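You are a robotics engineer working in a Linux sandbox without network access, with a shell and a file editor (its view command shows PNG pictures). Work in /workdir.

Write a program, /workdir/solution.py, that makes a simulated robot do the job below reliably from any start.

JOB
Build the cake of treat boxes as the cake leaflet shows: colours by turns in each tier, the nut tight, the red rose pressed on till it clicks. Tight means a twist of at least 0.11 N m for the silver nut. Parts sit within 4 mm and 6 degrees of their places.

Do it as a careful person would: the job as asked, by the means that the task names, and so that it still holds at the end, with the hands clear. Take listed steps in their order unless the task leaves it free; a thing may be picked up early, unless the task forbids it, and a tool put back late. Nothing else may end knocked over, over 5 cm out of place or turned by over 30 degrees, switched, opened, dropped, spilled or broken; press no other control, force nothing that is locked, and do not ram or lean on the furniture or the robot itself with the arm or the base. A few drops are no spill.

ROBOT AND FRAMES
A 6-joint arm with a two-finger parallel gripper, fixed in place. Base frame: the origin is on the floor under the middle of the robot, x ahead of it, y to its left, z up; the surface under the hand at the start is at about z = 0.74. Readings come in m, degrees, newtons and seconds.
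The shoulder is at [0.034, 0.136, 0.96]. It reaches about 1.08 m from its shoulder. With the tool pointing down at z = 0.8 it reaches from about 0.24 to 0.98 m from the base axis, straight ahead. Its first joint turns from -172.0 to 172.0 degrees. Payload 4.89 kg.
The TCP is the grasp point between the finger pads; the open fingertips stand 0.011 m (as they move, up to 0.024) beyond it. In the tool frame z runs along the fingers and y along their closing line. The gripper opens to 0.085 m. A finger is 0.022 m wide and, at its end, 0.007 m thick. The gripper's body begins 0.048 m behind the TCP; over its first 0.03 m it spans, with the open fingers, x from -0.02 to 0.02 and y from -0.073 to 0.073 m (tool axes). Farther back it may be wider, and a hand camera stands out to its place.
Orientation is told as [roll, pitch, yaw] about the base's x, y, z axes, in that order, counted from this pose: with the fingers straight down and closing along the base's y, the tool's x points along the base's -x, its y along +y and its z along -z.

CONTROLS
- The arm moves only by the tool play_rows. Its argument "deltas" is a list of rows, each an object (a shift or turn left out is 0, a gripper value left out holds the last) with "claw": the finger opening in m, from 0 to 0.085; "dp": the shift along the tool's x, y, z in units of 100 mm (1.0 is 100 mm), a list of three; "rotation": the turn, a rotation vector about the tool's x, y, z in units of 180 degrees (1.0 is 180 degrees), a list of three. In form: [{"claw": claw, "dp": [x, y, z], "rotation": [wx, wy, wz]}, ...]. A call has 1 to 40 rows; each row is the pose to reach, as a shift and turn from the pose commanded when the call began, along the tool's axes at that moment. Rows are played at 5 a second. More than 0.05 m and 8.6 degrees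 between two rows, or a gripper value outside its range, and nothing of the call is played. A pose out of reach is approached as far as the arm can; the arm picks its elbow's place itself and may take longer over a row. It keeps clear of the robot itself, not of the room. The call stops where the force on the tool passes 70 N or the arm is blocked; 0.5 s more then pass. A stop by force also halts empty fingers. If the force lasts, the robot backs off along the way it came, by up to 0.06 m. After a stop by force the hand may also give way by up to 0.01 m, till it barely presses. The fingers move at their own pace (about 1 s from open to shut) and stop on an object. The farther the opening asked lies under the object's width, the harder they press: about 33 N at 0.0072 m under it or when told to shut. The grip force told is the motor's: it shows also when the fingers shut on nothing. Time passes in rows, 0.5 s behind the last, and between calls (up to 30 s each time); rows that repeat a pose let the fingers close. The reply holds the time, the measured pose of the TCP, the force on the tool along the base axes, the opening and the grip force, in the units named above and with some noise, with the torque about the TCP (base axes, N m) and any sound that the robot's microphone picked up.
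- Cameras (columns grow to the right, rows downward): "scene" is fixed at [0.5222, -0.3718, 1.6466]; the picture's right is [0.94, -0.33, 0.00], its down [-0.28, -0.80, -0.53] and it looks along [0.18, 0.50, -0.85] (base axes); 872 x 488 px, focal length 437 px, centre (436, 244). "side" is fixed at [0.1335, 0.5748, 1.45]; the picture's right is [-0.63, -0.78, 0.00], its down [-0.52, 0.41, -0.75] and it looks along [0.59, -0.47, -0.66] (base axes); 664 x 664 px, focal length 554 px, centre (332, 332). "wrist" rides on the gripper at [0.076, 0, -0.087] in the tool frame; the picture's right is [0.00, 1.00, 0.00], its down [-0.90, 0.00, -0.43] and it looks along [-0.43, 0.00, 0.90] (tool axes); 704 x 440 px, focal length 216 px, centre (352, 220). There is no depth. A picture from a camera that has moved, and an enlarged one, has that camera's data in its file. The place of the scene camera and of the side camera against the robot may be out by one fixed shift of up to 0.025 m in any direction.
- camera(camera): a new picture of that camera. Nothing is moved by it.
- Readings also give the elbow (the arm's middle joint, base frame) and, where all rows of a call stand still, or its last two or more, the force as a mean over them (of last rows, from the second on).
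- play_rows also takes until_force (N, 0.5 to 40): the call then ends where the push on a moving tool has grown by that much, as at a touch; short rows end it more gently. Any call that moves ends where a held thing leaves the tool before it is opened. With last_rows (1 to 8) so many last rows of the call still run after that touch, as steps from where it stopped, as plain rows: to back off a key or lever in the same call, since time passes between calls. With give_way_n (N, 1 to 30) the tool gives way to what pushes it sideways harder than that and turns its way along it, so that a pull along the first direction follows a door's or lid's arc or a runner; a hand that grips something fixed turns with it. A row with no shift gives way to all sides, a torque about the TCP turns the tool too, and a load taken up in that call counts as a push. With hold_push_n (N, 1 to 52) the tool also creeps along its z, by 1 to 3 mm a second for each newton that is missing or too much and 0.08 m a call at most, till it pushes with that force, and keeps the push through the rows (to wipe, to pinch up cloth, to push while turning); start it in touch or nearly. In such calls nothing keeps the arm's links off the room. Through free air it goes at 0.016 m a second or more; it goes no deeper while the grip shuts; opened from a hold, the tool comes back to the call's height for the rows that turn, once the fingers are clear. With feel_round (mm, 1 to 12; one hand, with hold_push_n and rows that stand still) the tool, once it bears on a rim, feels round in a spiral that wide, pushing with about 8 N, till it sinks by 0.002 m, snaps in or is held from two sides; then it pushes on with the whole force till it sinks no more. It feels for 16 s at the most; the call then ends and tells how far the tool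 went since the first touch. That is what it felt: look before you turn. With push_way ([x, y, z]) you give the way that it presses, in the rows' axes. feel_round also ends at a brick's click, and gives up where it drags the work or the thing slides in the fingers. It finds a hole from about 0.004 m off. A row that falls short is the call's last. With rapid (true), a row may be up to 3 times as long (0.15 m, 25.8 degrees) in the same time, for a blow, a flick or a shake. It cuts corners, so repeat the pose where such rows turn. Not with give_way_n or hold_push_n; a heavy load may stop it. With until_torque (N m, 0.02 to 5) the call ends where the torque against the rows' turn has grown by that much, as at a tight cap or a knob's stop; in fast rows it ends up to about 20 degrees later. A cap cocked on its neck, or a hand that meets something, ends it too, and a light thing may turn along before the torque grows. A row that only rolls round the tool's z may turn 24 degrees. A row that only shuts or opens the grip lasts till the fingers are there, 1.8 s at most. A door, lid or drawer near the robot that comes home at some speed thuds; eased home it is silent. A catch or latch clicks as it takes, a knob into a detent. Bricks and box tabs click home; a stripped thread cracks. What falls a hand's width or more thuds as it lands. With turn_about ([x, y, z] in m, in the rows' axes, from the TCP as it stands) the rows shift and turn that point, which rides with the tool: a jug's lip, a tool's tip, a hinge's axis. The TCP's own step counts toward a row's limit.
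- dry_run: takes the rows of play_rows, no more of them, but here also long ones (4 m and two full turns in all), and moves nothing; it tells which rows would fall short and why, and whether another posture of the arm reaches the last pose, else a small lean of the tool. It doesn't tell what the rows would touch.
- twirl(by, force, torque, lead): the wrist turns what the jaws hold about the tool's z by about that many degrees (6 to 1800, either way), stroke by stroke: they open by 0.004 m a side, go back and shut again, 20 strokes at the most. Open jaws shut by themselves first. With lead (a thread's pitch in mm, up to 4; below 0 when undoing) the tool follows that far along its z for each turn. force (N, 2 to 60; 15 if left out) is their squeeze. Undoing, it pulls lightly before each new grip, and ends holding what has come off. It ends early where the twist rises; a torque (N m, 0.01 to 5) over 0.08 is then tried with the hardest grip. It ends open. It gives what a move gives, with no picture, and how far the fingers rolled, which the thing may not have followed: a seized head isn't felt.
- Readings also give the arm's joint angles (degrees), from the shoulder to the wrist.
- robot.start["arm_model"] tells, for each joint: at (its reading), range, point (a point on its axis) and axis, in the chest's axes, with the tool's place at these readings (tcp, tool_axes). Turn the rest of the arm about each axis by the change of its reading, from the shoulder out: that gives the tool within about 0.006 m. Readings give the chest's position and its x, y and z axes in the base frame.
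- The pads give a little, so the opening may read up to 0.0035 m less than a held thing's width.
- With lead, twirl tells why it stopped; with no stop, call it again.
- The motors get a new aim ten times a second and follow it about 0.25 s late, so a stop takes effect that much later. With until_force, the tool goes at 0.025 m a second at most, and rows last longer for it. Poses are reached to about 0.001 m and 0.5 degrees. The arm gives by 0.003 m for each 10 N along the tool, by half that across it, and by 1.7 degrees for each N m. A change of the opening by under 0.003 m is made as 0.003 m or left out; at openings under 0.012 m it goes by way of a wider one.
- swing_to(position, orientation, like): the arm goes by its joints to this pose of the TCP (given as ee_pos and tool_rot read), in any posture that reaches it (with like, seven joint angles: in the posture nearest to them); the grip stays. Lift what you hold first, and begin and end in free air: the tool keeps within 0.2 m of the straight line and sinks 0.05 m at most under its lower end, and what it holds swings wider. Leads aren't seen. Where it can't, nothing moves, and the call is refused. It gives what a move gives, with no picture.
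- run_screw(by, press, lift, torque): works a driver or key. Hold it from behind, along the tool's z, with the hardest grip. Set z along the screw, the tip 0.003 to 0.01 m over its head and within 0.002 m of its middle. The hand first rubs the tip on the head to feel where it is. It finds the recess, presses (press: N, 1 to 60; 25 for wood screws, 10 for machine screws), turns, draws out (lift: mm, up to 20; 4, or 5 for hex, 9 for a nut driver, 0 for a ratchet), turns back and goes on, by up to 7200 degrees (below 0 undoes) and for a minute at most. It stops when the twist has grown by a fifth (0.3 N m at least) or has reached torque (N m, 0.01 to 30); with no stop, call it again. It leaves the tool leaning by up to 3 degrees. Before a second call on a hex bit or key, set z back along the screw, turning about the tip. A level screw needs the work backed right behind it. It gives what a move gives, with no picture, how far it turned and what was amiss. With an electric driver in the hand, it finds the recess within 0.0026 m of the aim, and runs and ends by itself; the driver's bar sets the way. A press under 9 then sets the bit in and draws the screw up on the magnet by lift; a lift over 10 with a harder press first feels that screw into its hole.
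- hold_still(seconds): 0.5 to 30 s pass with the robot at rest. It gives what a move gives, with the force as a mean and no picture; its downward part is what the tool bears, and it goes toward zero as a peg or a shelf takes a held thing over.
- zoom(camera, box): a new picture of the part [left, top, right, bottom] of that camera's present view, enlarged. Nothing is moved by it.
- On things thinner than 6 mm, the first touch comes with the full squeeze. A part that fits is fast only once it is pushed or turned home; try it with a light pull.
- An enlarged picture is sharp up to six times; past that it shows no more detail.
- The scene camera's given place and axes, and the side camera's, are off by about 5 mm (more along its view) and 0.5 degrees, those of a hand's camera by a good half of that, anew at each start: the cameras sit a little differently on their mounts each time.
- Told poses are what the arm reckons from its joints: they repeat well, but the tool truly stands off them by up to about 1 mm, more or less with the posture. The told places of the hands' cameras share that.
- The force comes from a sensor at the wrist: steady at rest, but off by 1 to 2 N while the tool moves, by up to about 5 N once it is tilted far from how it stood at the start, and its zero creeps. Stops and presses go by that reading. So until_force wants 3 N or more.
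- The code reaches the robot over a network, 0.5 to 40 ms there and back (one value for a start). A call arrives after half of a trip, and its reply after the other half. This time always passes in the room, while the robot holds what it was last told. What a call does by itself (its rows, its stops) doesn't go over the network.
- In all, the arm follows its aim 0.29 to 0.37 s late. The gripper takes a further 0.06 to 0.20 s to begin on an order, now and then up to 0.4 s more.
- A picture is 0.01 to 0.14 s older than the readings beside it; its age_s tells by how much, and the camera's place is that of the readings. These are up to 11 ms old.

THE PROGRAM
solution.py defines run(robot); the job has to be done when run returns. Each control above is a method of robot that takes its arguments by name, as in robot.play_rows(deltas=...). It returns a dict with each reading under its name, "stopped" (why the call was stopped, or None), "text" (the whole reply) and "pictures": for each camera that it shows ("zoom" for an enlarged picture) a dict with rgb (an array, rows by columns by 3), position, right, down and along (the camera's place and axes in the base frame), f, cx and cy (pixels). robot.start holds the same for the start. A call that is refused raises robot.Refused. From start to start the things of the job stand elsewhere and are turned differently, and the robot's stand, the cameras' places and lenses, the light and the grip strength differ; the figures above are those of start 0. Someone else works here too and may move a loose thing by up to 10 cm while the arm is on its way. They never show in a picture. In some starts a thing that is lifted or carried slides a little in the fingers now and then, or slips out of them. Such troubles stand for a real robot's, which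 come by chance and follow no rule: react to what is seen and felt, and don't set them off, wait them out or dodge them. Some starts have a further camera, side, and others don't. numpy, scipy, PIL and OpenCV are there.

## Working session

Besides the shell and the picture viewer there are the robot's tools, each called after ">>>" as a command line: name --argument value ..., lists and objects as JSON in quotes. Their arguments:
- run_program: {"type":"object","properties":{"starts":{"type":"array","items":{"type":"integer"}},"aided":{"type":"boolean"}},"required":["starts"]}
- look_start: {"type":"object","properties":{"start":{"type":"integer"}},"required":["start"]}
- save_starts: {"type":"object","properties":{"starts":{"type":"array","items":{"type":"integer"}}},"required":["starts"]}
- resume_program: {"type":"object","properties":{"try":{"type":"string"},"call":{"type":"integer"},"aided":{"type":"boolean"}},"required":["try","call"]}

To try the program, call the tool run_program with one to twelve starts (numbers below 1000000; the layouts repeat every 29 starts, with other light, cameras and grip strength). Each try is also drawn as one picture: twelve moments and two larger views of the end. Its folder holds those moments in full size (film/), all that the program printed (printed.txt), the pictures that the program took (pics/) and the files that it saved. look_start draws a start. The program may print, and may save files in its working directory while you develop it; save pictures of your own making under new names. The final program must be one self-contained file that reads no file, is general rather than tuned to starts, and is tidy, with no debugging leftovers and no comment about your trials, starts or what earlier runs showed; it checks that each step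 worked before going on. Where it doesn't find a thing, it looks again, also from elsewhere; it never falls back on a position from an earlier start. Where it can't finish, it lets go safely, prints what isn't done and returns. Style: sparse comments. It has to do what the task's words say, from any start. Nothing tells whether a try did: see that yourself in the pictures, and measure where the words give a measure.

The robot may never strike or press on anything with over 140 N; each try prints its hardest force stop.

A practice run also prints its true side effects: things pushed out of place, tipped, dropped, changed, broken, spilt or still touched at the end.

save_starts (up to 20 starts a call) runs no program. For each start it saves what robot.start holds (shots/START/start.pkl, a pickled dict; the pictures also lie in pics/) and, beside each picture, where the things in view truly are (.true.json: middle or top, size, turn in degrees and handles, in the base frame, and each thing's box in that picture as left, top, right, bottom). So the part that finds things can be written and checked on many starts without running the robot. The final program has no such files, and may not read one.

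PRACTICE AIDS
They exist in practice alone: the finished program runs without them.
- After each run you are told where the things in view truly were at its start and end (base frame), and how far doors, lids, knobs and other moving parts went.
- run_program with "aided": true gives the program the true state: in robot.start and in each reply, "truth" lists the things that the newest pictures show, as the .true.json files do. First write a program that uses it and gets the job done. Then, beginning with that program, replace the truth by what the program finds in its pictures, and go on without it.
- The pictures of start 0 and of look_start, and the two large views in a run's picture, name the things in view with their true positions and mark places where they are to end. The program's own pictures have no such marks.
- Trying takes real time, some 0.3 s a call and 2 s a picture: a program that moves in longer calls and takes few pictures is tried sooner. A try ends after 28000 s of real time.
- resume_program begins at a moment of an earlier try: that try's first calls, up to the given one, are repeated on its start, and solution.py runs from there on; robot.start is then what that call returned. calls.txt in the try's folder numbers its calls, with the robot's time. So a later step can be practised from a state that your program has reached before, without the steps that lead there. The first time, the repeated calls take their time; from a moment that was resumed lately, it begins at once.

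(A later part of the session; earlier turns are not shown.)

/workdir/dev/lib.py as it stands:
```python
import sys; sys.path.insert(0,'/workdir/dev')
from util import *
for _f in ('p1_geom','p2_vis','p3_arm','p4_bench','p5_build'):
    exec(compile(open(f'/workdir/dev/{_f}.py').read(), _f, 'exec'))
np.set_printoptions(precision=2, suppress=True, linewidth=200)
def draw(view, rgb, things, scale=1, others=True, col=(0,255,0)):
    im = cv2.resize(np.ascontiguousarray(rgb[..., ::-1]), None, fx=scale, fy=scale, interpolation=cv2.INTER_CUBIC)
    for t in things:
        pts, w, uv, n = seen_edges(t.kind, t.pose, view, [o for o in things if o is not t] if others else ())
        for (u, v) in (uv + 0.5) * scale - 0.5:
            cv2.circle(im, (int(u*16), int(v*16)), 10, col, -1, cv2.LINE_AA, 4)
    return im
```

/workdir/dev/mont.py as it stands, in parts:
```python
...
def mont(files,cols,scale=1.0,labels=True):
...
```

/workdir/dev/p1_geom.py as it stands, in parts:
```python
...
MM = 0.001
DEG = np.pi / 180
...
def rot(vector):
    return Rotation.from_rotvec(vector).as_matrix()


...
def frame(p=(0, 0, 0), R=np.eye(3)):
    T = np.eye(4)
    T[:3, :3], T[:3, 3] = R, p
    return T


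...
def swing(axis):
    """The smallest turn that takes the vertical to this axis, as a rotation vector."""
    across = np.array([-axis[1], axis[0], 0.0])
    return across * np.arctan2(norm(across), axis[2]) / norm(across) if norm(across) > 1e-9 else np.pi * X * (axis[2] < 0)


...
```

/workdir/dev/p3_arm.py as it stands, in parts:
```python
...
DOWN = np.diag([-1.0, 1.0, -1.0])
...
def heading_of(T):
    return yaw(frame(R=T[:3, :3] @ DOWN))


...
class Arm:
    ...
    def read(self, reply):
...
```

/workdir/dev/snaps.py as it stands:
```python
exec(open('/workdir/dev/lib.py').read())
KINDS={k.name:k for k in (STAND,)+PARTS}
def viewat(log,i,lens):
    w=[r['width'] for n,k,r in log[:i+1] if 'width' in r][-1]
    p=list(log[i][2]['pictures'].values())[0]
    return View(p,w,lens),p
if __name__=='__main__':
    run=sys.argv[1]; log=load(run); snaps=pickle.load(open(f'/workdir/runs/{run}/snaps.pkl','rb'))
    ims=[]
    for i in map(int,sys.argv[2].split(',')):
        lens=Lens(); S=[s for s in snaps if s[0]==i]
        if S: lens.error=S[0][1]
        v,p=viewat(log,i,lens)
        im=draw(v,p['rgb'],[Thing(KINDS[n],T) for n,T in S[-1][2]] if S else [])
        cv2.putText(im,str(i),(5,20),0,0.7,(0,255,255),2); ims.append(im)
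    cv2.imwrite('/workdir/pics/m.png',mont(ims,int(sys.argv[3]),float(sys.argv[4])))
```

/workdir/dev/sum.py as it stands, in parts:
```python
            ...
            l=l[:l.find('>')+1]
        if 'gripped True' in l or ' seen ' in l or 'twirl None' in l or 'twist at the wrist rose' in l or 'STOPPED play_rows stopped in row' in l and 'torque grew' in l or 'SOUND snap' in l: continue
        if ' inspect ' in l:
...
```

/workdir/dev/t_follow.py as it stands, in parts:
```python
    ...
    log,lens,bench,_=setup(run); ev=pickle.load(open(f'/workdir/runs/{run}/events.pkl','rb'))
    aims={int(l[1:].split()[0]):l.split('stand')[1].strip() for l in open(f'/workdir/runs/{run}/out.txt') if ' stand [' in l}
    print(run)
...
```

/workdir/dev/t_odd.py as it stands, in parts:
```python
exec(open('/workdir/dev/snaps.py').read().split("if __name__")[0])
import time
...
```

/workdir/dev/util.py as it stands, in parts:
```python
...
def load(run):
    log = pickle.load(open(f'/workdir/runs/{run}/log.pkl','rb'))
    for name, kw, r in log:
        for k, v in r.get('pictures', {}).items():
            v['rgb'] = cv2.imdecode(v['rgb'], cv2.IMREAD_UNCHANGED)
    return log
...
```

>>> run_program --starts '[29,30,31,32,33,34,35,36]'

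```text
start 29: the program ran to its end; ended at 1483 s after 808 calls; force stops 0; side effects: none; picture: runs/016_start29/film.png
truly, at the start (base frame, m): cake column middle [0.586, 0.489, 0.771], turned 150.0 degrees; small cake plate middle [0.832, -0.075, 0.775], turned -81.0 degrees; large blue wedge box middle [0.828, 0.293, 0.777], turned -173.0 degrees; large pink wedge box middle [0.724, 0.291, 0.777], turned 171.0 degrees; large blue wedge box middle [0.62, 0.293, 0.777], turned -177.0 degrees; large pink wedge box middle [0.828, 0.384, 0.777], turned 176.0 degrees; large blue wedge box middle [0.724, 0.386, 0.777], turned -170.0 degrees; large pink wedge box middle [0.577, 0.396, 0.777], turned 31.0 degrees; large blue wedge box middle [0.828, 0.475, 0.777], turned 171.0 degrees; large pink wedge box middle [0.724, 0.477, 0.777], turned -177.0 degrees; small green wedge box middle [0.69, -0.034, 0.772], turned -173.0 degrees; small cream wedge box middle [0.671, -0.106, 0.772], turned 163.0 degrees; small green wedge box middle [0.721, -0.211, 0.772], turned 83.0 degrees; small cream wedge box middle [0.583, -0.039, 0.772], turned 118.0 degrees; small green wedge box middle [0.543, -0.157, 0.772], turned 63.0 degrees; small cream wedge box middle [0.647, -0.226, 0.772], turned -61.0 degrees
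truly, at the end (base frame, m): cake column middle [0.747, 0.13, 0.797], turned 114.0 degrees; small cake plate middle [0.832, -0.075, 0.775], turned -81.0 degrees; large blue wedge box middle [0.741, 0.193, 0.809], turned 104.0 degrees; large pink wedge box middle [0.779, 0.163, 0.803], turned 45.0 degrees; large blue wedge box middle [0.61, 0.284, 0.777], turned -179.0 degrees; large pink wedge box middle [0.828, 0.384, 0.777], turned 176.0 degrees; large blue wedge box middle [0.727, 0.394, 0.777], turned -150.0 degrees; large pink wedge box middle [0.577, 0.396, 0.777], turned 31.0 degrees; large blue wedge box middle [0.828, 0.475, 0.777], turned 171.0 degrees; large pink wedge box middle [0.724, 0.477, 0.777], turned -177.0 degrees; small green wedge box middle [0.69, -0.034, 0.772], turned -173.0 degrees; small cream wedge box middle [0.671, -0.106, 0.772], turned 163.0 degrees; small green wedge box middle [0.721, -0.211, 0.772], turned 83.0 degrees; small cream wedge box middle [0.583, -0.039, 0.772], turned 118.0 degrees; small green wedge box middle [0.543, -0.157, 0.772], turned 63.0 degrees; small cream wedge box middle [0.647, -0.226, 0.772], turned -61.0 degrees

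start 30: the program ran to its end; ended at 913 s after 464 calls; force stops 1, the hardest at 70 N; side effects: none; picture: runs/016_start30/film.png
truly, at the start (base frame, m): cake column middle [0.544, 0.173, 0.771], turned -144.0 degrees; small cake plate middle [0.838, -0.211, 0.775], turned -159.0 degrees; large blue wedge box middle [0.828, 0.143, 0.777], turned -173.0 degrees; large pink wedge box middle [0.724, 0.141, 0.777], turned 171.0 degrees; large blue wedge box middle [0.62, 0.142, 0.777], turned -177.0 degrees; large pink wedge box middle [0.828, 0.233, 0.777], turned 176.0 degrees; large blue wedge box middle [0.724, 0.235, 0.777], turned -170.0 degrees; large pink wedge box middle [0.62, 0.235, 0.777], turned -173.0 degrees; large blue wedge box middle [0.765, 0.347, 0.777], turned -126.0 degrees; large pink wedge box middle [0.661, 0.336, 0.777], turned 59.0 degrees; small green wedge box middle [0.69, -0.185, 0.772], turned -173.0 degrees; small cream wedge box middle [0.69, -0.274, 0.772], turned 171.0 degrees; small green wedge box middle [0.766, -0.366, 0.772], turned 147.0 degrees; small cream wedge box middle [0.561, -0.197, 0.772], turned -67.0 degrees; small green wedge box middle [0.582, -0.277, 0.772], turned -45.0 degrees; small cream wedge box middle [0.605, -0.361, 0.772], turned -173.0 degrees
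truly, at the end (base frame, m): cake column middle [0.747, -0.02, 0.797], turned -155.0 degrees; small cake plate middle [0.747, -0.02, 0.844], turned -143.0 degrees; large blue wedge box middle [0.747, 0.026, 0.803], turned 90.0 degrees; large pink wedge box middle [0.779, 0.012, 0.803], turned 45.0 degrees; large blue wedge box middle [0.701, -0.02, 0.803], turned 180.0 degrees; large pink wedge box middle [0.715, -0.052, 0.803], turned -135.0 degrees; large blue wedge box middle [0.747, -0.066, 0.803], turned -91.0 degrees; large pink wedge box middle [0.715, 0.013, 0.803], turned 135.0 degrees; large blue wedge box middle [0.792, -0.021, 0.803], turned 1.0 degrees; large pink wedge box middle [0.78, -0.053, 0.803], turned -45.0 degrees; small green wedge box middle [0.774, -0.005, 0.844], turned 30.0 degrees; small cream wedge box middle [0.72, -0.035, 0.844], turned -150.0 degrees; small green wedge box middle [0.747, -0.051, 0.844], turned -90.0 degrees; small cream wedge box middle [0.746, 0.011, 0.844], turned 90.0 degrees; small green wedge box middle [0.72, -0.005, 0.844], turned 150.0 degrees; small cream wedge box middle [0.773, -0.036, 0.844], turned -30.0 degrees

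start 31: the program ran to its end; ended at 1358 s after 590 calls; force stops 0; side effects: none; picture: runs/016_start31/film.png
truly, at the start (base frame, m): cake column middle [0.465, 0.115, 0.771], turned -9.0 degrees; small cake plate middle [0.763, -0.225, 0.775], turned 80.0 degrees; large blue wedge box middle [0.728, 0.193, 0.777], turned -173.0 degrees; large pink wedge box middle [0.624, 0.191, 0.777], turned 171.0 degrees; large blue wedge box middle [0.454, 0.185, 0.777], turned 37.0 degrees; large pink wedge box middle [0.728, 0.283, 0.777], turned 176.0 degrees; large blue wedge box middle [0.624, 0.285, 0.777], turned -170.0 degrees; large pink wedge box middle [0.468, 0.29, 0.777], turned 70.0 degrees; large blue wedge box middle [0.769, 0.378, 0.777], turned 109.0 degrees; large pink wedge box middle [0.538, 0.385, 0.777], turned -5.0 degrees; small green wedge box middle [0.634, -0.108, 0.772], turned -71.0 degrees; small cream wedge box middle [0.59, -0.224, 0.772], turned 171.0 degrees; small green wedge box middle [0.629, -0.324, 0.772], turned -89.0 degrees; small cream wedge box middle [0.454, -0.13, 0.772], turned -111.0 degrees; small green wedge box middle [0.505, -0.222, 0.772], turned -170.0 degrees; small cream wedge box middle [0.506, -0.322, 0.772], turned -145.0 degrees
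truly, at the end (base frame, m): cake column middle [0.647, 0.031, 0.797], turned 15.0 degrees; small cake plate middle [0.646, 0.031, 0.844], turned 95.0 degrees; large blue wedge box middle [0.647, 0.077, 0.803], turned 90.0 degrees; large pink wedge box middle [0.679, 0.064, 0.803], turned 45.0 degrees; large blue wedge box middle [0.601, 0.032, 0.803], turned 180.0 degrees; large pink wedge box middle [0.615, 0.063, 0.803], turned 134.0 degrees; large blue wedge box middle [0.646, -0.015, 0.803], turned -91.0 degrees; large pink wedge box middle [0.614, -0.001, 0.803], turned -136.0 degrees; large blue wedge box middle [0.692, 0.031, 0.803], turned 0.0 degrees; large pink wedge box middle [0.679, -0.001, 0.803], turned -45.0 degrees; small green wedge box middle [0.647, 0.0, 0.844], turned -90.0 degrees; small cream wedge box middle [0.646, 0.061, 0.844], turned 90.0 degrees; small green wedge box middle [0.62, 0.045, 0.844], turned 150.0 degrees; small cream wedge box middle [0.62, 0.015, 0.844], turned -150.0 degrees; small green wedge box middle [0.673, 0.047, 0.844], turned 30.0 degrees; small cream wedge box middle [0.673, 0.016, 0.844], turned -31.0 degrees

start 32: the program ran to its end; ended at 299 s after 102 calls; force stops 0; side effects: none; picture: runs/016_start32/film.png
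truly, at the start (base frame, m): cake column middle [0.457, 0.164, 0.771], turned 131.0 degrees; small cake plate middle [0.717, -0.112, 0.775], turned 60.0 degrees; large blue wedge box middle [0.728, 0.243, 0.777], turned -173.0 degrees; large pink wedge box middle [0.624, 0.241, 0.777], turned 171.0 degrees; large blue wedge box middle [0.52, 0.242, 0.777], turned -177.0 degrees; large pink wedge box middle [0.786, 0.334, 0.777], turned 90.0 degrees; large blue wedge box middle [0.624, 0.335, 0.777], turned -170.0 degrees; large pink wedge box middle [0.468, 0.367, 0.777], turned -59.0 degrees; large blue wedge box middle [0.765, 0.43, 0.777], turned 163.0 degrees; large pink wedge box middle [0.624, 0.426, 0.777], turned -177.0 degrees; small green wedge box middle [0.578, -0.093, 0.772], turned -114.0 degrees; small cream wedge box middle [0.59, -0.174, 0.772], turned 171.0 degrees; small green wedge box middle [0.608, -0.269, 0.772], turned 26.0 degrees; small cream wedge box middle [0.46, -0.08, 0.772], turned -93.0 degrees; small green wedge box middle [0.491, -0.168, 0.772], turned 123.0 degrees; small cream wedge box middle [0.517, -0.266, 0.772], turned -51.0 degrees
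truly, at the end (base frame, m): cake column middle [0.599, 0.098, 0.797], turned 99.0 degrees; small cake plate middle [0.717, -0.112, 0.775], turned 60.0 degrees; large blue wedge box middle [0.728, 0.243, 0.777], turned -173.0 degrees; large pink wedge box middle [0.624, 0.241, 0.777], turned 171.0 degrees; large blue wedge box middle [0.52, 0.242, 0.777], turned -177.0 degrees; large pink wedge box middle [0.786, 0.334, 0.777], turned 90.0 degrees; large blue wedge box middle [0.624, 0.335, 0.777], turned -170.0 degrees; large pink wedge box middle [0.468, 0.367, 0.777], turned -59.0 degrees; large blue wedge box middle [0.765, 0.43, 0.777], turned 163.0 degrees; large pink wedge box middle [0.624, 0.426, 0.777], turned -177.0 degrees; small green wedge box middle [0.578, -0.093, 0.772], turned -114.0 degrees; small cream wedge box middle [0.59, -0.174, 0.772], turned 171.0 degrees; small green wedge box middle [0.608, -0.269, 0.772], turned 26.0 degrees; small cream wedge box middle [0.46, -0.08, 0.772], turned -93.0 degrees; small green wedge box middle [0.491, -0.168, 0.772], turned 123.0 degrees; small cream wedge box middle [0.517, -0.266, 0.772], turned -51.0 degrees

start 33: the program ran to its end; ended at 1101 s after 494 calls; force stops 0; side effects: none; picture: runs/016_start33/film.png
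truly, at the start (base frame, m): cake column middle [0.544, 0.142, 0.771], turned -90.0 degrees; small cake plate middle [0.753, -0.152, 0.775], turned -154.0 degrees; large blue wedge box middle [0.778, 0.243, 0.777], turned -173.0 degrees; large pink wedge box middle [0.614, 0.225, 0.777], turned -160.0 degrees; large blue wedge box middle [0.504, 0.215, 0.777], turned 31.0 degrees; large pink wedge box middle [0.778, 0.333, 0.777], turned 176.0 degrees; large blue wedge box middle [0.674, 0.335, 0.777], turned -170.0 degrees; large pink wedge box middle [0.508, 0.386, 0.777], turned -68.0 degrees; large blue wedge box middle [0.802, 0.43, 0.777], turned 84.0 degrees; large pink wedge box middle [0.647, 0.432, 0.777], turned 148.0 degrees; small green wedge box middle [0.637, -0.094, 0.772], turned 6.0 degrees; small cream wedge box middle [0.64, -0.174, 0.772], turned 171.0 degrees; small green wedge box middle [0.671, -0.276, 0.772], turned 66.0 degrees; small cream wedge box middle [0.549, -0.076, 0.772], turned 20.0 degrees; small green wedge box middle [0.488, -0.191, 0.772], turned 63.0 degrees; small cream wedge box middle [0.499, -0.265, 0.772], turned 120.0 degrees
truly, at the end (base frame, m): cake column middle [0.696, 0.08, 0.797], turned -91.0 degrees; small cake plate middle [0.697, 0.08, 0.844], turned -135.0 degrees; large blue wedge box middle [0.697, 0.126, 0.803], turned 90.0 degrees; large pink wedge box middle [0.73, 0.112, 0.803], turned 45.0 degrees; large blue wedge box middle [0.651, 0.08, 0.803], turned 180.0 degrees; large pink wedge box middle [0.665, 0.112, 0.803], turned 135.0 degrees; large blue wedge box middle [0.697, 0.034, 0.803], turned -90.0 degrees; large pink wedge box middle [0.665, 0.048, 0.803], turned -135.0 degrees;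 large blue wedge box middle [0.742, 0.079, 0.803], turned 0.0 degrees; large pink wedge box middle [0.728, 0.047, 0.803], turned -45.0 degrees; small green wedge box middle [0.816, 0.065, 0.771], turned -88.0 degrees; small cream wedge box middle [0.671, 0.064, 0.844], turned -150.0 degrees; small green wedge box middle [0.67, 0.095, 0.844], turned 150.0 degrees; small cream wedge box middle [0.696, 0.109, 0.844], turned 90.0 degrees; small green wedge box middle [0.724, 0.095, 0.844], turned 30.0 degrees; small cream wedge box middle [0.499, -0.265, 0.772], turned 120.0 degrees

start 34: the program ran to its end; ended at 1282 s after 573 calls; force stops 0; side effects: none; picture: runs/016_start34/film.png
truly, at the start (base frame, m): cake column middle [0.653, 0.1, 0.771], turned 178.0 degrees; small cake plate middle [0.854, -0.152, 0.775], turned -90.0 degrees; large blue wedge box middle [0.934, 0.18, 0.777], turned 90.0 degrees; large pink wedge box middle [0.774, 0.191, 0.777], turned 171.0 degrees; large blue wedge box middle [0.67, 0.193, 0.777], turned -177.0 degrees; large pink wedge box middle [0.878, 0.284, 0.777], turned 176.0 degrees; large blue wedge box middle [0.774, 0.286, 0.777], turned -170.0 degrees; large pink wedge box middle [0.611, 0.287, 0.777], turned -161.0 degrees; large blue wedge box middle [0.907, 0.378, 0.777], turned -63.0 degrees; large pink wedge box middle [0.689, 0.386, 0.777], turned -20.0 degrees; small green wedge box middle [0.74, -0.134, 0.772], turned -173.0 degrees; small cream wedge box middle [0.77, -0.267, 0.772], turned 171.0 degrees; small green wedge box middle [0.839, -0.298, 0.772], turned 146.0 degrees; small cream wedge box middle [0.655, -0.135, 0.772], turned 176.0 degrees; small green wedge box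 middle [0.631, -0.22, 0.772], turned 145.0 degrees; small cream wedge box middle [0.635, -0.31, 0.772], turned -157.0 degrees
truly, at the end (base frame, m): cake column middle [0.797, 0.03, 0.797], turned 148.0 degrees; small cake plate middle [0.796, 0.03, 0.844], turned -76.0 degrees; large blue wedge box middle [0.797, 0.077, 0.803], turned 90.0 degrees; large pink wedge box middle [0.83, 0.064, 0.803], turned 45.0 degrees; large blue wedge box middle [0.751, 0.03, 0.803], turned -180.0 degrees; large pink wedge box middle [0.764, 0.062, 0.803], turned 135.0 degrees; large blue wedge box middle [0.797, -0.016, 0.803], turned -90.0 degrees; large pink wedge box middle [0.83, -0.001, 0.803], turned -45.0 degrees; large blue wedge box middle [0.843, 0.032, 0.803], turned 0.0 degrees; large pink wedge box middle [0.764, -0.003, 0.803], turned -136.0 degrees; small green wedge box middle [0.916, 0.07, 0.771], turned 127.0 degrees; small cream wedge box middle [0.771, 0.014, 0.844], turned -150.0 degrees; small green wedge box middle [0.769, 0.046, 0.844], turned 149.0 degrees; small cream wedge box middle [0.797, 0.062, 0.844], turned 89.0 degrees; small green wedge box middle [0.824, 0.047, 0.844], turned 30.0 degrees; small cream wedge box middle [0.635, -0.31, 0.772], turned -157.0 degrees

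start 35: the program ran to its end; ended at 1210 s after 530 calls; force stops 0; side effects: none; picture: runs/016_start35/film.png
truly, at the start (base frame, m): cake column middle [0.642, 0.195, 0.771], turned 175.0 degrees; small cake plate middle [0.944, -0.115, 0.775], turned -163.0 degrees; large blue wedge box middle [0.928, 0.243, 0.777], turned -173.0 degrees; large pink wedge box middle [0.824, 0.241, 0.777], turned 171.0 degrees; large blue wedge box middle [0.667, 0.265, 0.777], turned 86.0 degrees; large pink wedge box middle [0.928, 0.333, 0.777], turned 176.0 degrees; large blue wedge box middle [0.824, 0.335, 0.777], turned -170.0 degrees; large pink wedge box middle [0.719, 0.385, 0.777], turned -51.0 degrees; large blue wedge box middle [0.99, 0.446, 0.777], turned -142.0 degrees; large pink wedge box middle [0.857, 0.445, 0.777], turned -136.0 degrees; small green wedge box middle [0.79, -0.085, 0.772], turned -173.0 degrees; small cream wedge box middle [0.79, -0.174, 0.772], turned 171.0 degrees; small green wedge box middle [0.868, -0.243, 0.772], turned -125.0 degrees; small cream wedge box middle [0.685, -0.05, 0.772], turned -22.0 degrees; small green wedge box middle [0.709, -0.135, 0.772], turned -149.0 degrees; small cream wedge box middle [0.743, -0.261, 0.772], turned -2.0 degrees
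truly, at the end (base frame, m): cake column middle [0.847, 0.08, 0.797], turned 163.0 degrees; small cake plate middle [0.847, 0.08, 0.844], turned -144.0 degrees; large blue wedge box middle [0.847, 0.127, 0.803], turned 90.0 degrees; large pink wedge box middle [0.879, 0.114, 0.803], turned 45.0 degrees; large blue wedge box middle [0.802, 0.08, 0.803], turned 180.0 degrees; large pink wedge box middle [0.814, 0.112, 0.803], turned 134.0 degrees; large blue wedge box middle [0.848, 0.033, 0.803], turned -90.0 degrees; large pink wedge box middle [0.815, 0.047, 0.803], turned -135.0 degrees; large blue wedge box middle [0.894, 0.081, 0.803], turned 1.0 degrees; large pink wedge box middle [0.88, 0.048, 0.803], turned -45.0 degrees; small green wedge box middle [0.875, 0.096, 0.844], turned 30.0 degrees; small cream wedge box middle [0.82, 0.064, 0.844], turned -150.0 degrees; small green wedge box middle [0.848, 0.049, 0.844], turned -90.0 degrees; small cream wedge box middle [0.847, 0.11, 0.844], turned 89.0 degrees; small green wedge box middle [0.82, 0.096, 0.844], turned 150.0 degrees; small cream wedge box middle [0.874, 0.065, 0.844], turned -30.0 degrees

start 36: the program ran to its end; ended at 768 s after 303 calls; force stops 0; side effects: none; picture: runs/016_start36/film.png
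truly, at the start (base frame, m): cake column middle [0.478, 0.119, 0.761], turned -54.0 degrees; small cake plate middle [0.778, -0.218, 0.775], turned 148.0 degrees; large blue wedge box middle [0.778, 0.193, 0.777], turned -173.0 degrees; large pink wedge box middle [0.674, 0.191, 0.777], turned 171.0 degrees; large blue wedge box middle [0.499, 0.208, 0.777], turned 6.0 degrees; large pink wedge box middle [0.778, 0.284, 0.777], turned 176.0 degrees; large blue wedge box middle [0.674, 0.286, 0.777], turned -170.0 degrees; large pink wedge box middle [0.517, 0.303, 0.777], turned 105.0 degrees; large blue wedge box middle [0.778, 0.375, 0.777], turned 171.0 degrees; large pink wedge box middle [0.674, 0.377, 0.777], turned -177.0 degrees; small green wedge box middle [0.616, -0.163, 0.772], turned -178.0 degrees; small cream wedge box middle [0.657, -0.242, 0.772], turned 103.0 degrees; small green wedge box middle [0.61, -0.345, 0.772], turned 15.0 degrees; small cream wedge box middle [0.555, -0.135, 0.772], turned 176.0 degrees; small green wedge box middle [0.537, -0.245, 0.772], turned 138.0 degrees; small cream wedge box middle [0.533, -0.328, 0.772], turned 84.0 degrees
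truly, at the end (base frame, m): cake column middle [0.697, 0.031, 0.797], turned -44.0 degrees; small cake plate middle [0.778, -0.218, 0.775], turned 148.0 degrees; large blue wedge box middle [0.697, 0.077, 0.803], turned 90.0 degrees; large pink wedge box middle [0.799, 0.145, 0.786], turned 141.0 degrees; large blue wedge box middle [0.652, 0.03, 0.803], turned 180.0 degrees; large pink wedge box middle [0.729, 0.064, 0.803], turned 45.0 degrees; large blue wedge box middle [0.698, -0.015, 0.803], turned -91.0 degrees; large pink wedge box middle [0.665, 0.062, 0.803], turned 135.0 degrees; large blue wedge box middle [0.778, 0.375, 0.777], turned 171.0 degrees; large pink wedge box middle [0.665, -0.003, 0.803], turned -135.0 degrees; small green wedge box middle [0.616, -0.163, 0.772], turned -178.0 degrees; small cream wedge box middle [0.657, -0.242, 0.772], turned 103.0 degrees; small green wedge box middle [0.61, -0.345, 0.772], turned 15.0 degrees; small cream wedge box middle [0.555, -0.135, 0.772], turned 176.0 degrees; small green wedge box middle [0.537, -0.245, 0.772], turned 138.0 degrees; small cream wedge box middle [0.533, -0.328, 0.772], turned 84.0 degrees
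```

```bash
cd /workdir; sed -i "s/if ' seen ' in l/if ' seen ' in l/; s/' seen ' in l or/' seen ' in l or ' survey ' in l or/" dev/sum.py; python3 dev/sum.py 016 150 | awk '{k=$0; gsub(/\[[0-9]+ [0-9]+s\]/,"",k); if(!(k in s) || /^==/ || /built/) print; s[k]=1}' > /tmp/s.txt; wc -l /tmp/s.txt; grep -E "^==|DROP|Trying|built|Not done|ROSE|STOP|SOUND|could not|Error" /tmp/s.txt | cut -c1-140
```

```text
228 /tmp/s.txt
== 016_start29
[84 176s] DROP <large blue box [743.2 211.7 839.4] yaw 104 tilt 0 s 1.00> stand [746.94 130.14 749.67]
Trying again: dropped on purpose.
Trying again: no large blue box is to be found.
Not done: the large boxes, the small plate, the small boxes, the nut, tightening the nut, the rose.
== 016_start30
[70 153s] DROP <large blue box [849.3  86.2 821.4] yaw 180 tilt 0 s 1.00> stand [746.78 -20.86 749.3 ]
[117 259s] DROP <large pink box [598.4 230.8 819.9] yaw -173 tilt 0 s 1.00> stand [746.78 -20.86 749.3 ]
[403 777s] DROP <silver nut [761.1  74.9 878.4] yaw -1 tilt 0 s 1.00> stand [746.78 -20.86 749.3 ]
[404 778s] SOUND thud
[425 826s] STOPPED play_rows stopped in row 13: the force on the tool passed its limit at 70 N (the readings are from after the stop); the c
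Trying again: the arm was stopped: stopped in row 13: the force on the tool passed its limit at 70 N (the readings are from after the stop);
Trying again: the silver nut cannot be reached.
Not done: the nut, tightening the nut, the rose.
== 016_start31
Trying again: the large pink box does not sit in its place.
[221 428s] DROP <large blue box [745.3 251.1 829. ] yaw 66 tilt 0 s 1.00> stand [646.33  29.88 749.45]
[272 549s] DROP <small plate [ 654.4 -118.3  860. ] yaw 97 tilt 0 s 1.00> stand [646.33  29.88 749.45]
Trying again: the small green box cannot be reached.
[413 849s] DROP <small green box [ 631.4 -115.7  819.8] yaw -70 tilt 0 s 1.00> stand [646.33  29.88 749.45]
[536 1251s] DROP <red rose [489.2 -15.3 794.8] yaw 38 tilt 0 s 1.00> stand [646.33  29.88 749.45]
[579 1326s] ROSE <red rose [646.   30.6 884.3] yaw -1 tilt 1 s 1.00> height 134.9 [0.92 1.02]
[581 1337s] ROSE top 4 165.46617756177395 [-0.6 -1.3  1.3]
[582 1340s] ROSE top 20 165.36617756177395 [-0.2 -0.7  2.4]
[584 1342s] ROSE top 4 165.56617756177394 [-1.  -2.3  0.8]
[589 1354s] ROSE <red rose [646.1  30.6 884.2] yaw -1 tilt 1 s 1.00> height 134.7 [0.92 1.02]
The cake is built.
== 016_start32
[31 80s] DROP <column [597.9  99.3 883.9] yaw 41 tilt 3 s 1.00> stand [646.84  79.48 749.47]
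Trying again: the column cannot be reached.
Not done: the column, the large boxes, the small plate, the small boxes, the nut, tightening the nut, the rose.
== 016_start33
[31 78s] DROP <column [600.6 106.7 855.1] yaw 161 tilt 0 s 1.00> stand [696.36  79.74 749.85]
[238 461s] DROP <small plate [ 752.4 -152.2  820.2] yaw 120 tilt 0 s 1.00> stand [696.36  79.74 749.85]
[290 572s] DROP <small green box [788.6  40.8 858.6] yaw 22 tilt 0 s 1.00> stand [696.36  79.74 749.85]
[337 680s] DROP <small cream box [556.2 -74.  819.9] yaw 20 tilt 1 s 1.00> stand [696.36  79.74 749.85]
Not done: the small boxes, the nut, tightening the nut, the rose.
== 016_start34
[31 78s] DROP <column [707.9  53.1 870.8] yaw 22 tilt 0 s 1.00> stand [797.48  30.39 748.96]
[152 316s] DROP <large pink box [782.8 149.  834.2] yaw 149 tilt 0 s 1.00> stand [797.48  30.39 748.96]
[233 469s] STOPPED play_rows stopped in row 5: the held thing left the tool; the commanded pose is now the measured one [0.7844, 0.2673, 0.8
Trying again: the arm was stopped: stopped in row 5: the held thing left the tool; the commanded pose is now the measured one.
[261 538s] STOPPED play_rows stopped in row 5: the held thing left the tool; the commanded pose is now the measured one [0.7598, 0.2551, 0.8
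[382 784s] DROP <small green box [895.5  51.  870.3] yaw 45 tilt 0 s 1.00> stand [797.48  30.39 748.96]
== 016_start35
[139 257s] DROP <large pink box [758.5 226.7 839.2] yaw -86 tilt 0 s 1.00> stand [847.46  80.03 749.84]
[313 587s] DROP <small green box [810.  103.2 879.3] yaw 150 tilt 0 s 1.00> stand [847.46  80.03 749.84]
[398 766s] DROP <small cream box [918.6 -76.9 851.3] yaw 175 tilt 0 s 1.00> stand [847.46  80.03 749.84]
[456 897s] DROP <silver nut [848.3  81.6 904.3] yaw -138 tilt 0 s 1.00> stand [847.46  80.03 749.84]
[519 1175s] ROSE <red rose [847.4  80.1 885.5] yaw -1 tilt 0 s 1.00> height 135.7 [0.95 1.02]
[521 1186s] ROSE top 4 165.85527396256404 [ 0.1 -0.2  0.7]
[522 1190s] ROSE top 20 165.65527396256408 [0.2 0.  3.3]
[524 1193s] ROSE top 4 165.5552739625641 [0.2 0.1 0.5]
[529 1206s] ROSE <red rose [847.4  80.2 885.6] yaw 0 tilt 0 s 1.00> height 135.8 [0.94 1.02]
The cake is built.
== 016_start36
[52 124s] DROP <large pink box [743.3  87.1 840.2] yaw 52 tilt 0 s 1.00> stand [697.75  29.71 748.87]
Trying again: the large pink box cannot be reached.
```

```bash
cd /workdir && for s in 29 32 36 33 34 30; do echo "== $s"; python3 dev/sum.py 016_start$s 175 | grep -v "^==" | awk '{k=$0; gsub(/\[[0-9]+ [0-9]+s\]/,"",k); if(!(k in s)) print; s[k]=1}' | awk -v s=$s '(s==33&&/DROP <small green/)||(s==34&&/left the tool/)||(s==30&&/DROP <silver/)||s==29||s==32||s==36{p=1} p' | head -13; done
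```

```text
== 29
[57 135s] down 5.9 [ 0.3 -0.2  0.9]
[71 156s] spot False 0.01 [<large blue box [806.1 289.9 749.3] yaw -173 tilt 0 s 0.32>
[73 158s] spot False 0.01 [<large blue box [806.2 290.1 749.4] yaw -173 tilt 0 s 0.01>
[84 176s] DROP <large blue box [743.2 211.7 839.4] yaw 104 tilt 0 s 1.00> stand [746.94 130.14 749.67]
Trying again: dropped on purpose.
[105 211s] stock missing [] odd [<large blue box [735.1 219.2 785. ] yaw 104 tilt 10 s 0.87>] 
[111 252s] gripped False 0.0168 [0.5 0.4 0.8] lean 0
[113 255s] set aside <large blue box [587.9 283.1 749.7] yaw 180 tilt 0 s 1.00>
[125 272s] gripped False 0.0168 [0.7 0.2 0.2] lean 0
[139 292s] gripped False 0.0168 [-0.3  0.9  0.2] lean 0
[153 311s] gripped False 0.0168 [0.2 0.6 0.2] lean 0
[167 330s] gripped False 0.0168 [-0.3  0.8  0.3] lean 0
[181 350s] gripped False 0.0168 [ 0.1  0.1 -0.1] lean 0
== 32
[31 80s] DROP <column [597.9  99.3 883.9] yaw 41 tilt 3 s 1.00> stand [646.84  79.48 749.47]
[32 82s] SOUND thud
Trying again: dropped on purpose.
[52 116s] check 0 <column [646.6  79.8 775.4] yaw 0 tilt 0 s 0.15> misfit 0.4
[52 116s] stock missing [] odd [<column [ 355.6 -315.7  759.1] yaw -14 tilt 94 s 0.74>, <silver nut [461.   60.8 749.1] yaw -0 tilt 6 s 0.68>, <red rose [450.4 116.  749.5] ya
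[55 155s] spot False 0.41 [<column [ 361.7 -266.7  763.1] yaw -131 tilt 93 s 0.41>
[57 159s] spot True 0.09 [<column [ 331.7 -262.9  760.9] yaw -1 tilt 75 s 0.23>
[59 164s] spot False 0.48 [<column [ 331.3 -227.2  763.2] yaw -137 tilt 86 s 0.48>
[61 166s] spot False 0.48 [<column [ 298.3 -218.5  751.3] yaw 1 tilt 20 s 0.48>
[63 171s] spot True 0.17 [<column [ 280.6 -237.1  750.6] yaw 107 tilt 15 s 0.27>
Trying again: the column cannot be reached.
[82 204s] check 0 <column [647.4  79.5 775.4] yaw -0 tilt 0 s 0.17> misfit 0.5
[82 204s] stock missing [] odd [<red rose [450.8 115.1 750.3] yaw 6 tilt 3 s 0.70>, <small cream box [459.5 -88.1 749.2] yaw -93 tilt 0 s 0.45>, <column [ 716.1 -125.7  758.3]
== 36
[52 124s] DROP <large pink box [743.3  87.1 840.2] yaw 52 tilt 0 s 1.00> stand [697.75  29.71 748.87]
Trying again: dropped on purpose.
[73 159s] stock missing [] odd [<red rose [ 490.8 -103.8  751.2] yaw 3 tilt 4 s 0.70>, <large pink box [781.4 124.2 762.8] yaw 53 tilt 90 s 0.75>] 
Trying again: the large pink box cannot be reached.
[197 389s] stock missing [] odd [<small cream box [ 536.  -319.7  756.7] yaw 84 tilt 4 s 0.93>, <large pink box [778.6 127.1 761.6] yaw 59 tilt 90 s 0.35>] 
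[216 451s] stock missing [] odd [<large pink box [781.7 124.3 762.7] yaw 61 tilt 90 s 0.51>] 
[218 487s] spot False 0.58 [<large pink box [783.2 124.2 765.2] yaw 59 tilt 94 s 0.58>
[220 491s] spot True 0.21 [<large pink box [783.3 124.1 765.2] yaw 60 tilt 94 s 0.46>
[222 503s] spot False 0.47 [<large pink box [783.8 124.3 765.3] yaw 60 tilt 94 s 0.47>
[224 506s] spot False 0.57 [<large pink box [783.5 124.3 765.3] yaw 59 tilt 94 s 0.57>
[226 511s] spot True 0.42 [<large pink box [781.1 125.  766.1] yaw 59 tilt 90 s 0.42>
[245 550s] stock missing [] odd [<silver nut [515.8 -25.4 748.2] yaw 2 tilt 4 s 0.75>, <large pink box [781.5 124.4 762.3] yaw 54 tilt 90 s 0.69>] 
[264 612s] stock missing [] odd [<red rose [ 490.8 -103.8  750.9] yaw -4 tilt 4 s 0.65>, <silver nut [516.3 -25.2 748.1] yaw 2 tilt 4 s 0.80>, <large pink box [781.3 124.3 762
== 33
[290 572s] DROP <small green box [788.6  40.8 858.6] yaw 22 tilt 0 s 1.00> stand [696.36  79.74 749.85]
[311 607s] stock missing [] odd [<small green box [ 650.6 -280.   844.5] yaw 45 tilt 158 s 0.36>] 
[337 680s] DROP <small cream box [556.2 -74.  819.9] yaw 20 tilt 1 s 1.00> stand [696.36  79.74 749.85]
[358 715s] stock missing [] odd [<small green box [793.1  59.3 768.6] yaw -115 tilt 90 s 0.48>] 
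Trying again: the small green box cannot be reached.
[428 859s] stock missing [] odd [<small green box [792.8  67.7 769.7] yaw 119 tilt 88 s 0.46>] 
[447 920s] stock missing [] odd [<small green box [793.4  63.  761.6] yaw -2 tilt 90 s 0.64>] 
[466 982s] stock missing [('small green box', 1)] odd [] 
[468 1016s] spot False 0.03 [<small green box [757.9  73.9 886.2] yaw 13 tilt 112 s 0.03>
[470 1019s] spot False 0.61 [<small green box [793.2  67.7 768.9] yaw 122 tilt 90 s 0.61>
[472 1022s] spot False 0.69 [<small green box [792.7  66.8 768.9] yaw 120 tilt 90 s 0.69>
[474 1027s] spot True 0.62 [<small green box [792.9  63.5 762.2] yaw -2 tilt 90 s 0.75>
[493 1068s] stock missing [] odd [<small green box [793.3  63.  761.9] yaw -2 tilt 90 s 0.58>] 
== 34
[233 469s] STOPPED play_rows stopped in row 5: the held thing left the tool; the commanded pose is now the measured one [0.7844, 0.2673, 0.8884] 0.0108
Trying again: the arm was stopped: stopped in row 5: the held thing left the tool; the commanded pose is now the measured one.
[252 503s] stock missing [] odd [] 
[261 538s] STOPPED play_rows stopped in row 5: the held thing left the tool; the commanded pose is now the measured one [0.7598, 0.2551, 0.8873] 0.0108
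[322 667s] gripped False 0.0167 [1.  0.6 0.6] lean 15
[324 669s] set aside <large blue box [858.5 343.4 749. ] yaw -60 tilt 0 s 1.00>
[382 784s] DROP <small green box [895.5  51.  870.3] yaw 45 tilt 0 s 1.00> stand [797.48  30.39 748.96]
[403 818s] stock missing [] odd [<small green box [898.   57.4 760.7] yaw 41 tilt 90 s 0.68>] 
[437 905s] check 90 <small cream box [797.2  71.2 820.7] yaw 91 tilt 0 s 0.79> misfit 2.3
[451 931s] inspect [-0.02  0.07  0.07] [-0.07 -0.33 -5.87] 0.81
[451 931s] down 3.5 [0.5 0.8 0. ]
Trying again: the small green box cannot be reached.
[496 1002s] stock missing [] odd [<small green box [898.2  57.3 761. ] yaw 41 tilt 90 s 0.68>] 
== 30
[403 777s] DROP <silver nut [761.1  74.9 878.4] yaw -1 tilt 0 s 1.00> stand [746.78 -20.86 749.3 ]
[404 778s] SOUND thud
[424 811s] check 0 <silver nut [746.8 -20.7 874.1] yaw -1 tilt 0 s 0.20> misfit 0.2
[424 811s] stock missing [] odd [<silver nut [763.7  87.8 747.2] yaw 2 tilt 5 s 0.74>] 
[425 826s] STOPPED play_rows stopped in row 13: the force on the tool passed its limit at 70 N (the readings are from after the stop); the commanded pose is now the measured o
Trying again: the arm was stopped: stopped in row 13: the force on the tool passed its limit at 70 N (the readings are from after the stop); the commanded pose is now the meas
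[444 859s] check 0 <silver nut [746.8 -20.9 874.4] yaw -0 tilt 0 s 0.19> misfit 0.1
[444 859s] stock missing [] odd [] 
Trying again: the silver nut cannot be reached.
[463 901s] check 0 <silver nut [746.8 -22.5 875.2] yaw -0 tilt 0 s 0.24> misfit 1.8
Not done: the nut, tightening the nut, the rose.
[464 913s] end, cpu 213
rests [25.0, 67.1]
```

```bash
cd /workdir && cat > dev/lastcake.py <<'E'
exec(open('/workdir/dev/snaps.py').read().split("if __name__")[0])
ims=[]
for run in sys.argv[1:]:
    log=load(run)
    idx=[int(l[1:].split()[0]) for l in open(f'/workdir/runs/{run}/out.txt') if ' stand [' in l and 'DROP' not in l and 'Trying' not in l][-1]
    for i in (idx-2,idx):
        im=bgr(list(log[i][2]['pictures'].values())[0]); cv2.putText(im,f'{run} {i}',(5,25),0,0.9,(0,255,255),2); ims.append(im)
cv2.imwrite('/workdir/pics/m.png',mont(ims,4,0.55))
E
python3 dev/lastcake.py 016_start29 016_start30 016_start32 016_start33 016_start34 016_start36
```

```text
(no output)
```

View /workdir/pics/m.png

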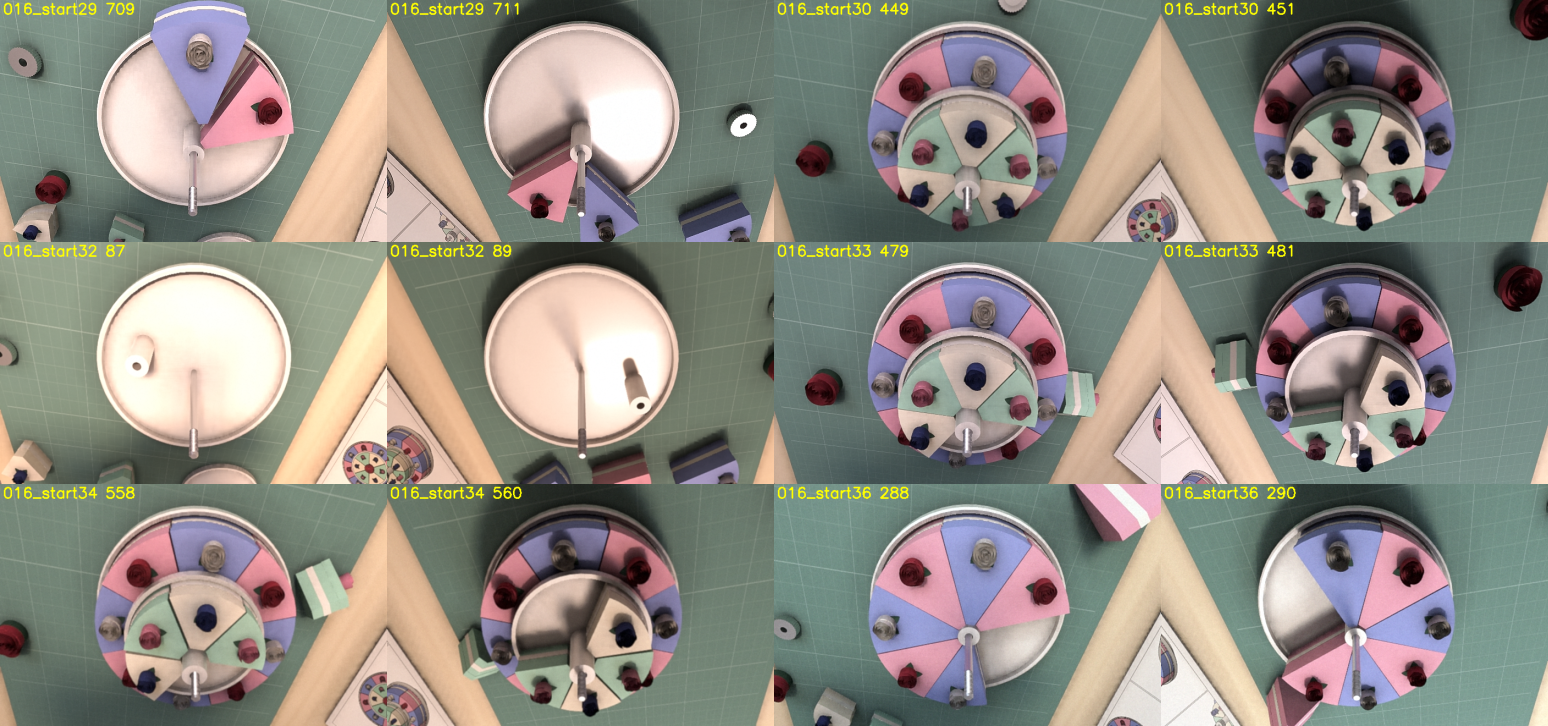

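```bash
cd /workdir && cat > dev/t_hit.py <<'E'
exec(open('/workdir/dev/snaps.py').read().split("if __name__")[0])
log=load('016_start30')
for i in (421,423,425,426): 
    print(i,log[i][0],{k:log[i][2].get(k) for k in ('ee_pos','tool_rot','contact_force','moment','joint angles','elbow','stopped','heard')})
r=log[423][2]
T=frame(r["ee_pos"], Rotation.from_euler("xyz", r["tool_rot"], degrees=True).as_matrix() @ DOWN)
for k,row in enumerate(log[425][1]['deltas']):
    P=T@frame(np.array(row['dp'])/10,rot(np.array(row['rotation'])*np.pi))
    print(k+1,P[:3,3]/MM,'heading %.0f'%(heading_of(P)/DEG),'lean',swing(-P[:3,2])/DEG)
E
python3 dev/t_hit.py; ls runs/016_start30/film; grep -n "survey" runs/016_start30/out.txt | cut -c1-120; grep "^\[4[3-6]" runs/016_start30/out.txt | cut -c1-400
```

```text
421 play_rows {'ee_pos': [0.7628, -0.3108, 1.03], 'tool_rot': [-0.2, -0.1, 0.2], 'contact_force': [0.1, 0.3, -1.1], 'moment': [-0.02, 0.02, -0.01], 'joint angles': [-33.8, 38.5, 0.0, 54.6, 93.2, 90.1, -34.0], 'elbow': [0.284, -0.1421, 1.293], 'stopped': None, 'heard': None}
423 play_rows {'ee_pos': [0.5725, -0.3103, 1.0305], 'tool_rot': [0.1, 0.3, 0.2], 'contact_force': [0.3, -0.2, -1.1], 'moment': [0.06, 0.05, 0.0], 'joint angles': [-44.1, 14.4, 0.0, 90.1, 104.3, 90.1, -44.2], 'elbow': [0.141, -0.069, 1.372], 'stopped': None, 'heard': None}
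425 play_rows {'ee_pos': [0.7284, -0.0075, 0.9158], 'tool_rot': [0.0, 0.6, 34.9], 'contact_force': [0.2, -0.5, 0.2], 'moment': [0.09, 0.01, 0.01], 'joint angles': [-12.1, 28.9, 0.0, 87.3, 115.8, 90.4, -46.9], 'elbow': [0.262, -0.0361, 1.3321], 'stopped': 'stopped in row 13: the force on the tool passed its limit at 70 N (the readings are from after the stop); the commanded pose is now the measured one', 'heard': None}
426 hold_still {'ee_pos': [0.7283, -0.0083, 0.916], 'tool_rot': [0.0, 0.6, 34.8], 'contact_force': [0.6, -0.4, -0.2], 'moment': [0.08, 0.09, 0.0], 'joint angles': [-12.1, 28.9, 0.0, 87.4, 115.9, 90.4, -46.9], 'elbow': [0.262, -0.0361, 1.3321], 'stopped': None, 'heard': None}
1 [ 572.5 -310.3 1030.5] heading 0 lean [0.1 0.3 0. ]
2 [ 572.5 -310.3 1030.5] heading 0 lean [0.1 0.3 0. ]
3 [ 589.51 -276.81 1017.76] heading 4 lean [0.09 0.28 0.  ]
4 [ 606.51 -243.31 1005.01] heading 8 lean [0.07 0.26 0.  ]
5 [ 623.52 -209.82  992.27] heading 12 lean [0.06 0.23 0.  ]
6 [ 640.52 -176.32  979.52] heading 16 lean [0.05 0.21 0.  ]
7 [ 657.53 -142.83  966.78] heading 19 lean [0.04 0.19 0.  ]
8 [ 674.53 -109.33  954.04] heading 23 lean [0.03 0.17 0.  ]
9 [691.54 -75.84 941.29] heading 27 lean [0.01 0.15 0.  ]
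10 [708.54 -42.34 928.55] heading 31 lean [0.   0.12 0.  ]
11 [725.55  -8.85 915.8 ] heading 35 lean [-0.01  0.1   0.  ]
12 [742.55  24.65 903.06] heading 39 lean [-0.02  0.08  0.  ]
13 [759.56  58.14 890.32] heading 43 lean [-0.04  0.06  0.  ]
14 [776.56  91.64 877.57] heading 46 lean [-0.05  0.04  0.  ]
15 [793.57 125.13 864.83] heading 50 lean [-0.06  0.01  0.  ]
16 [793.57 125.13 864.83] heading 50 lean [-0.06  0.01  0.  ]
17 [793.57 125.13 864.83] heading 50 lean [-0.06  0.01  0.  ]
00_0s.png
01_25s.png
02_80s.png
03_115s.png
04_151s.png
05_223s.png
06_293s.png
07_388s.png
08_484s.png
09_604s.png
10_749s.png
11_913s.png
2:[22 35s] survey [746.78 -20.86 749.3 ] [ 0.54 -0.42] [0.89 0.37] [0.89 1.02] missing [] odd [<silver nut [532.  -39.9 
[43 108s] stand [ 0.26 -0.15] 0.75
[43 108s] check 0 <column [747.4 -21.  774.4] yaw 2 tilt 0 s 0.71> misfit 0.9
[45 113s] spot False 1.02 [<large pink box [702.1 143.3 749.3] yaw 171 tilt 0 s 1.02>]
[432 842s] stand [ 0.21 -0.06] 0.79
[444 859s] check 0 <silver nut [746.8 -20.9 874.4] yaw -0 tilt 0 s 0.19> misfit 0.1
[444 859s] stock missing [] odd [] doubtful [<silver nut [700.6 -78.8 749.3] yaw 1 tilt 0 s 0.33>, <silver nut [ 746.4 -103.2  743.9] yaw -7 tilt 25 s 0.29>, <silver nut [678.9 -61.9 749.4] yaw 5 tilt 0 s 0.26>]
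[451 884s] stand [ 0.11 -0.17] 0.8
[463 901s] check 0 <silver nut [746.8 -22.5 875.2] yaw -0 tilt 0 s 0.24> misfit 1.8
[463 901s] stock missing [] odd [] doubtful [<silver nut [687.8 -67.4 744.8] yaw 3 tilt 9 s 0.50>, <silver nut [454.2 373.1 749.3] yaw -0 tilt 0 s 0.30>]
[464 913s] end, cpu 213
```

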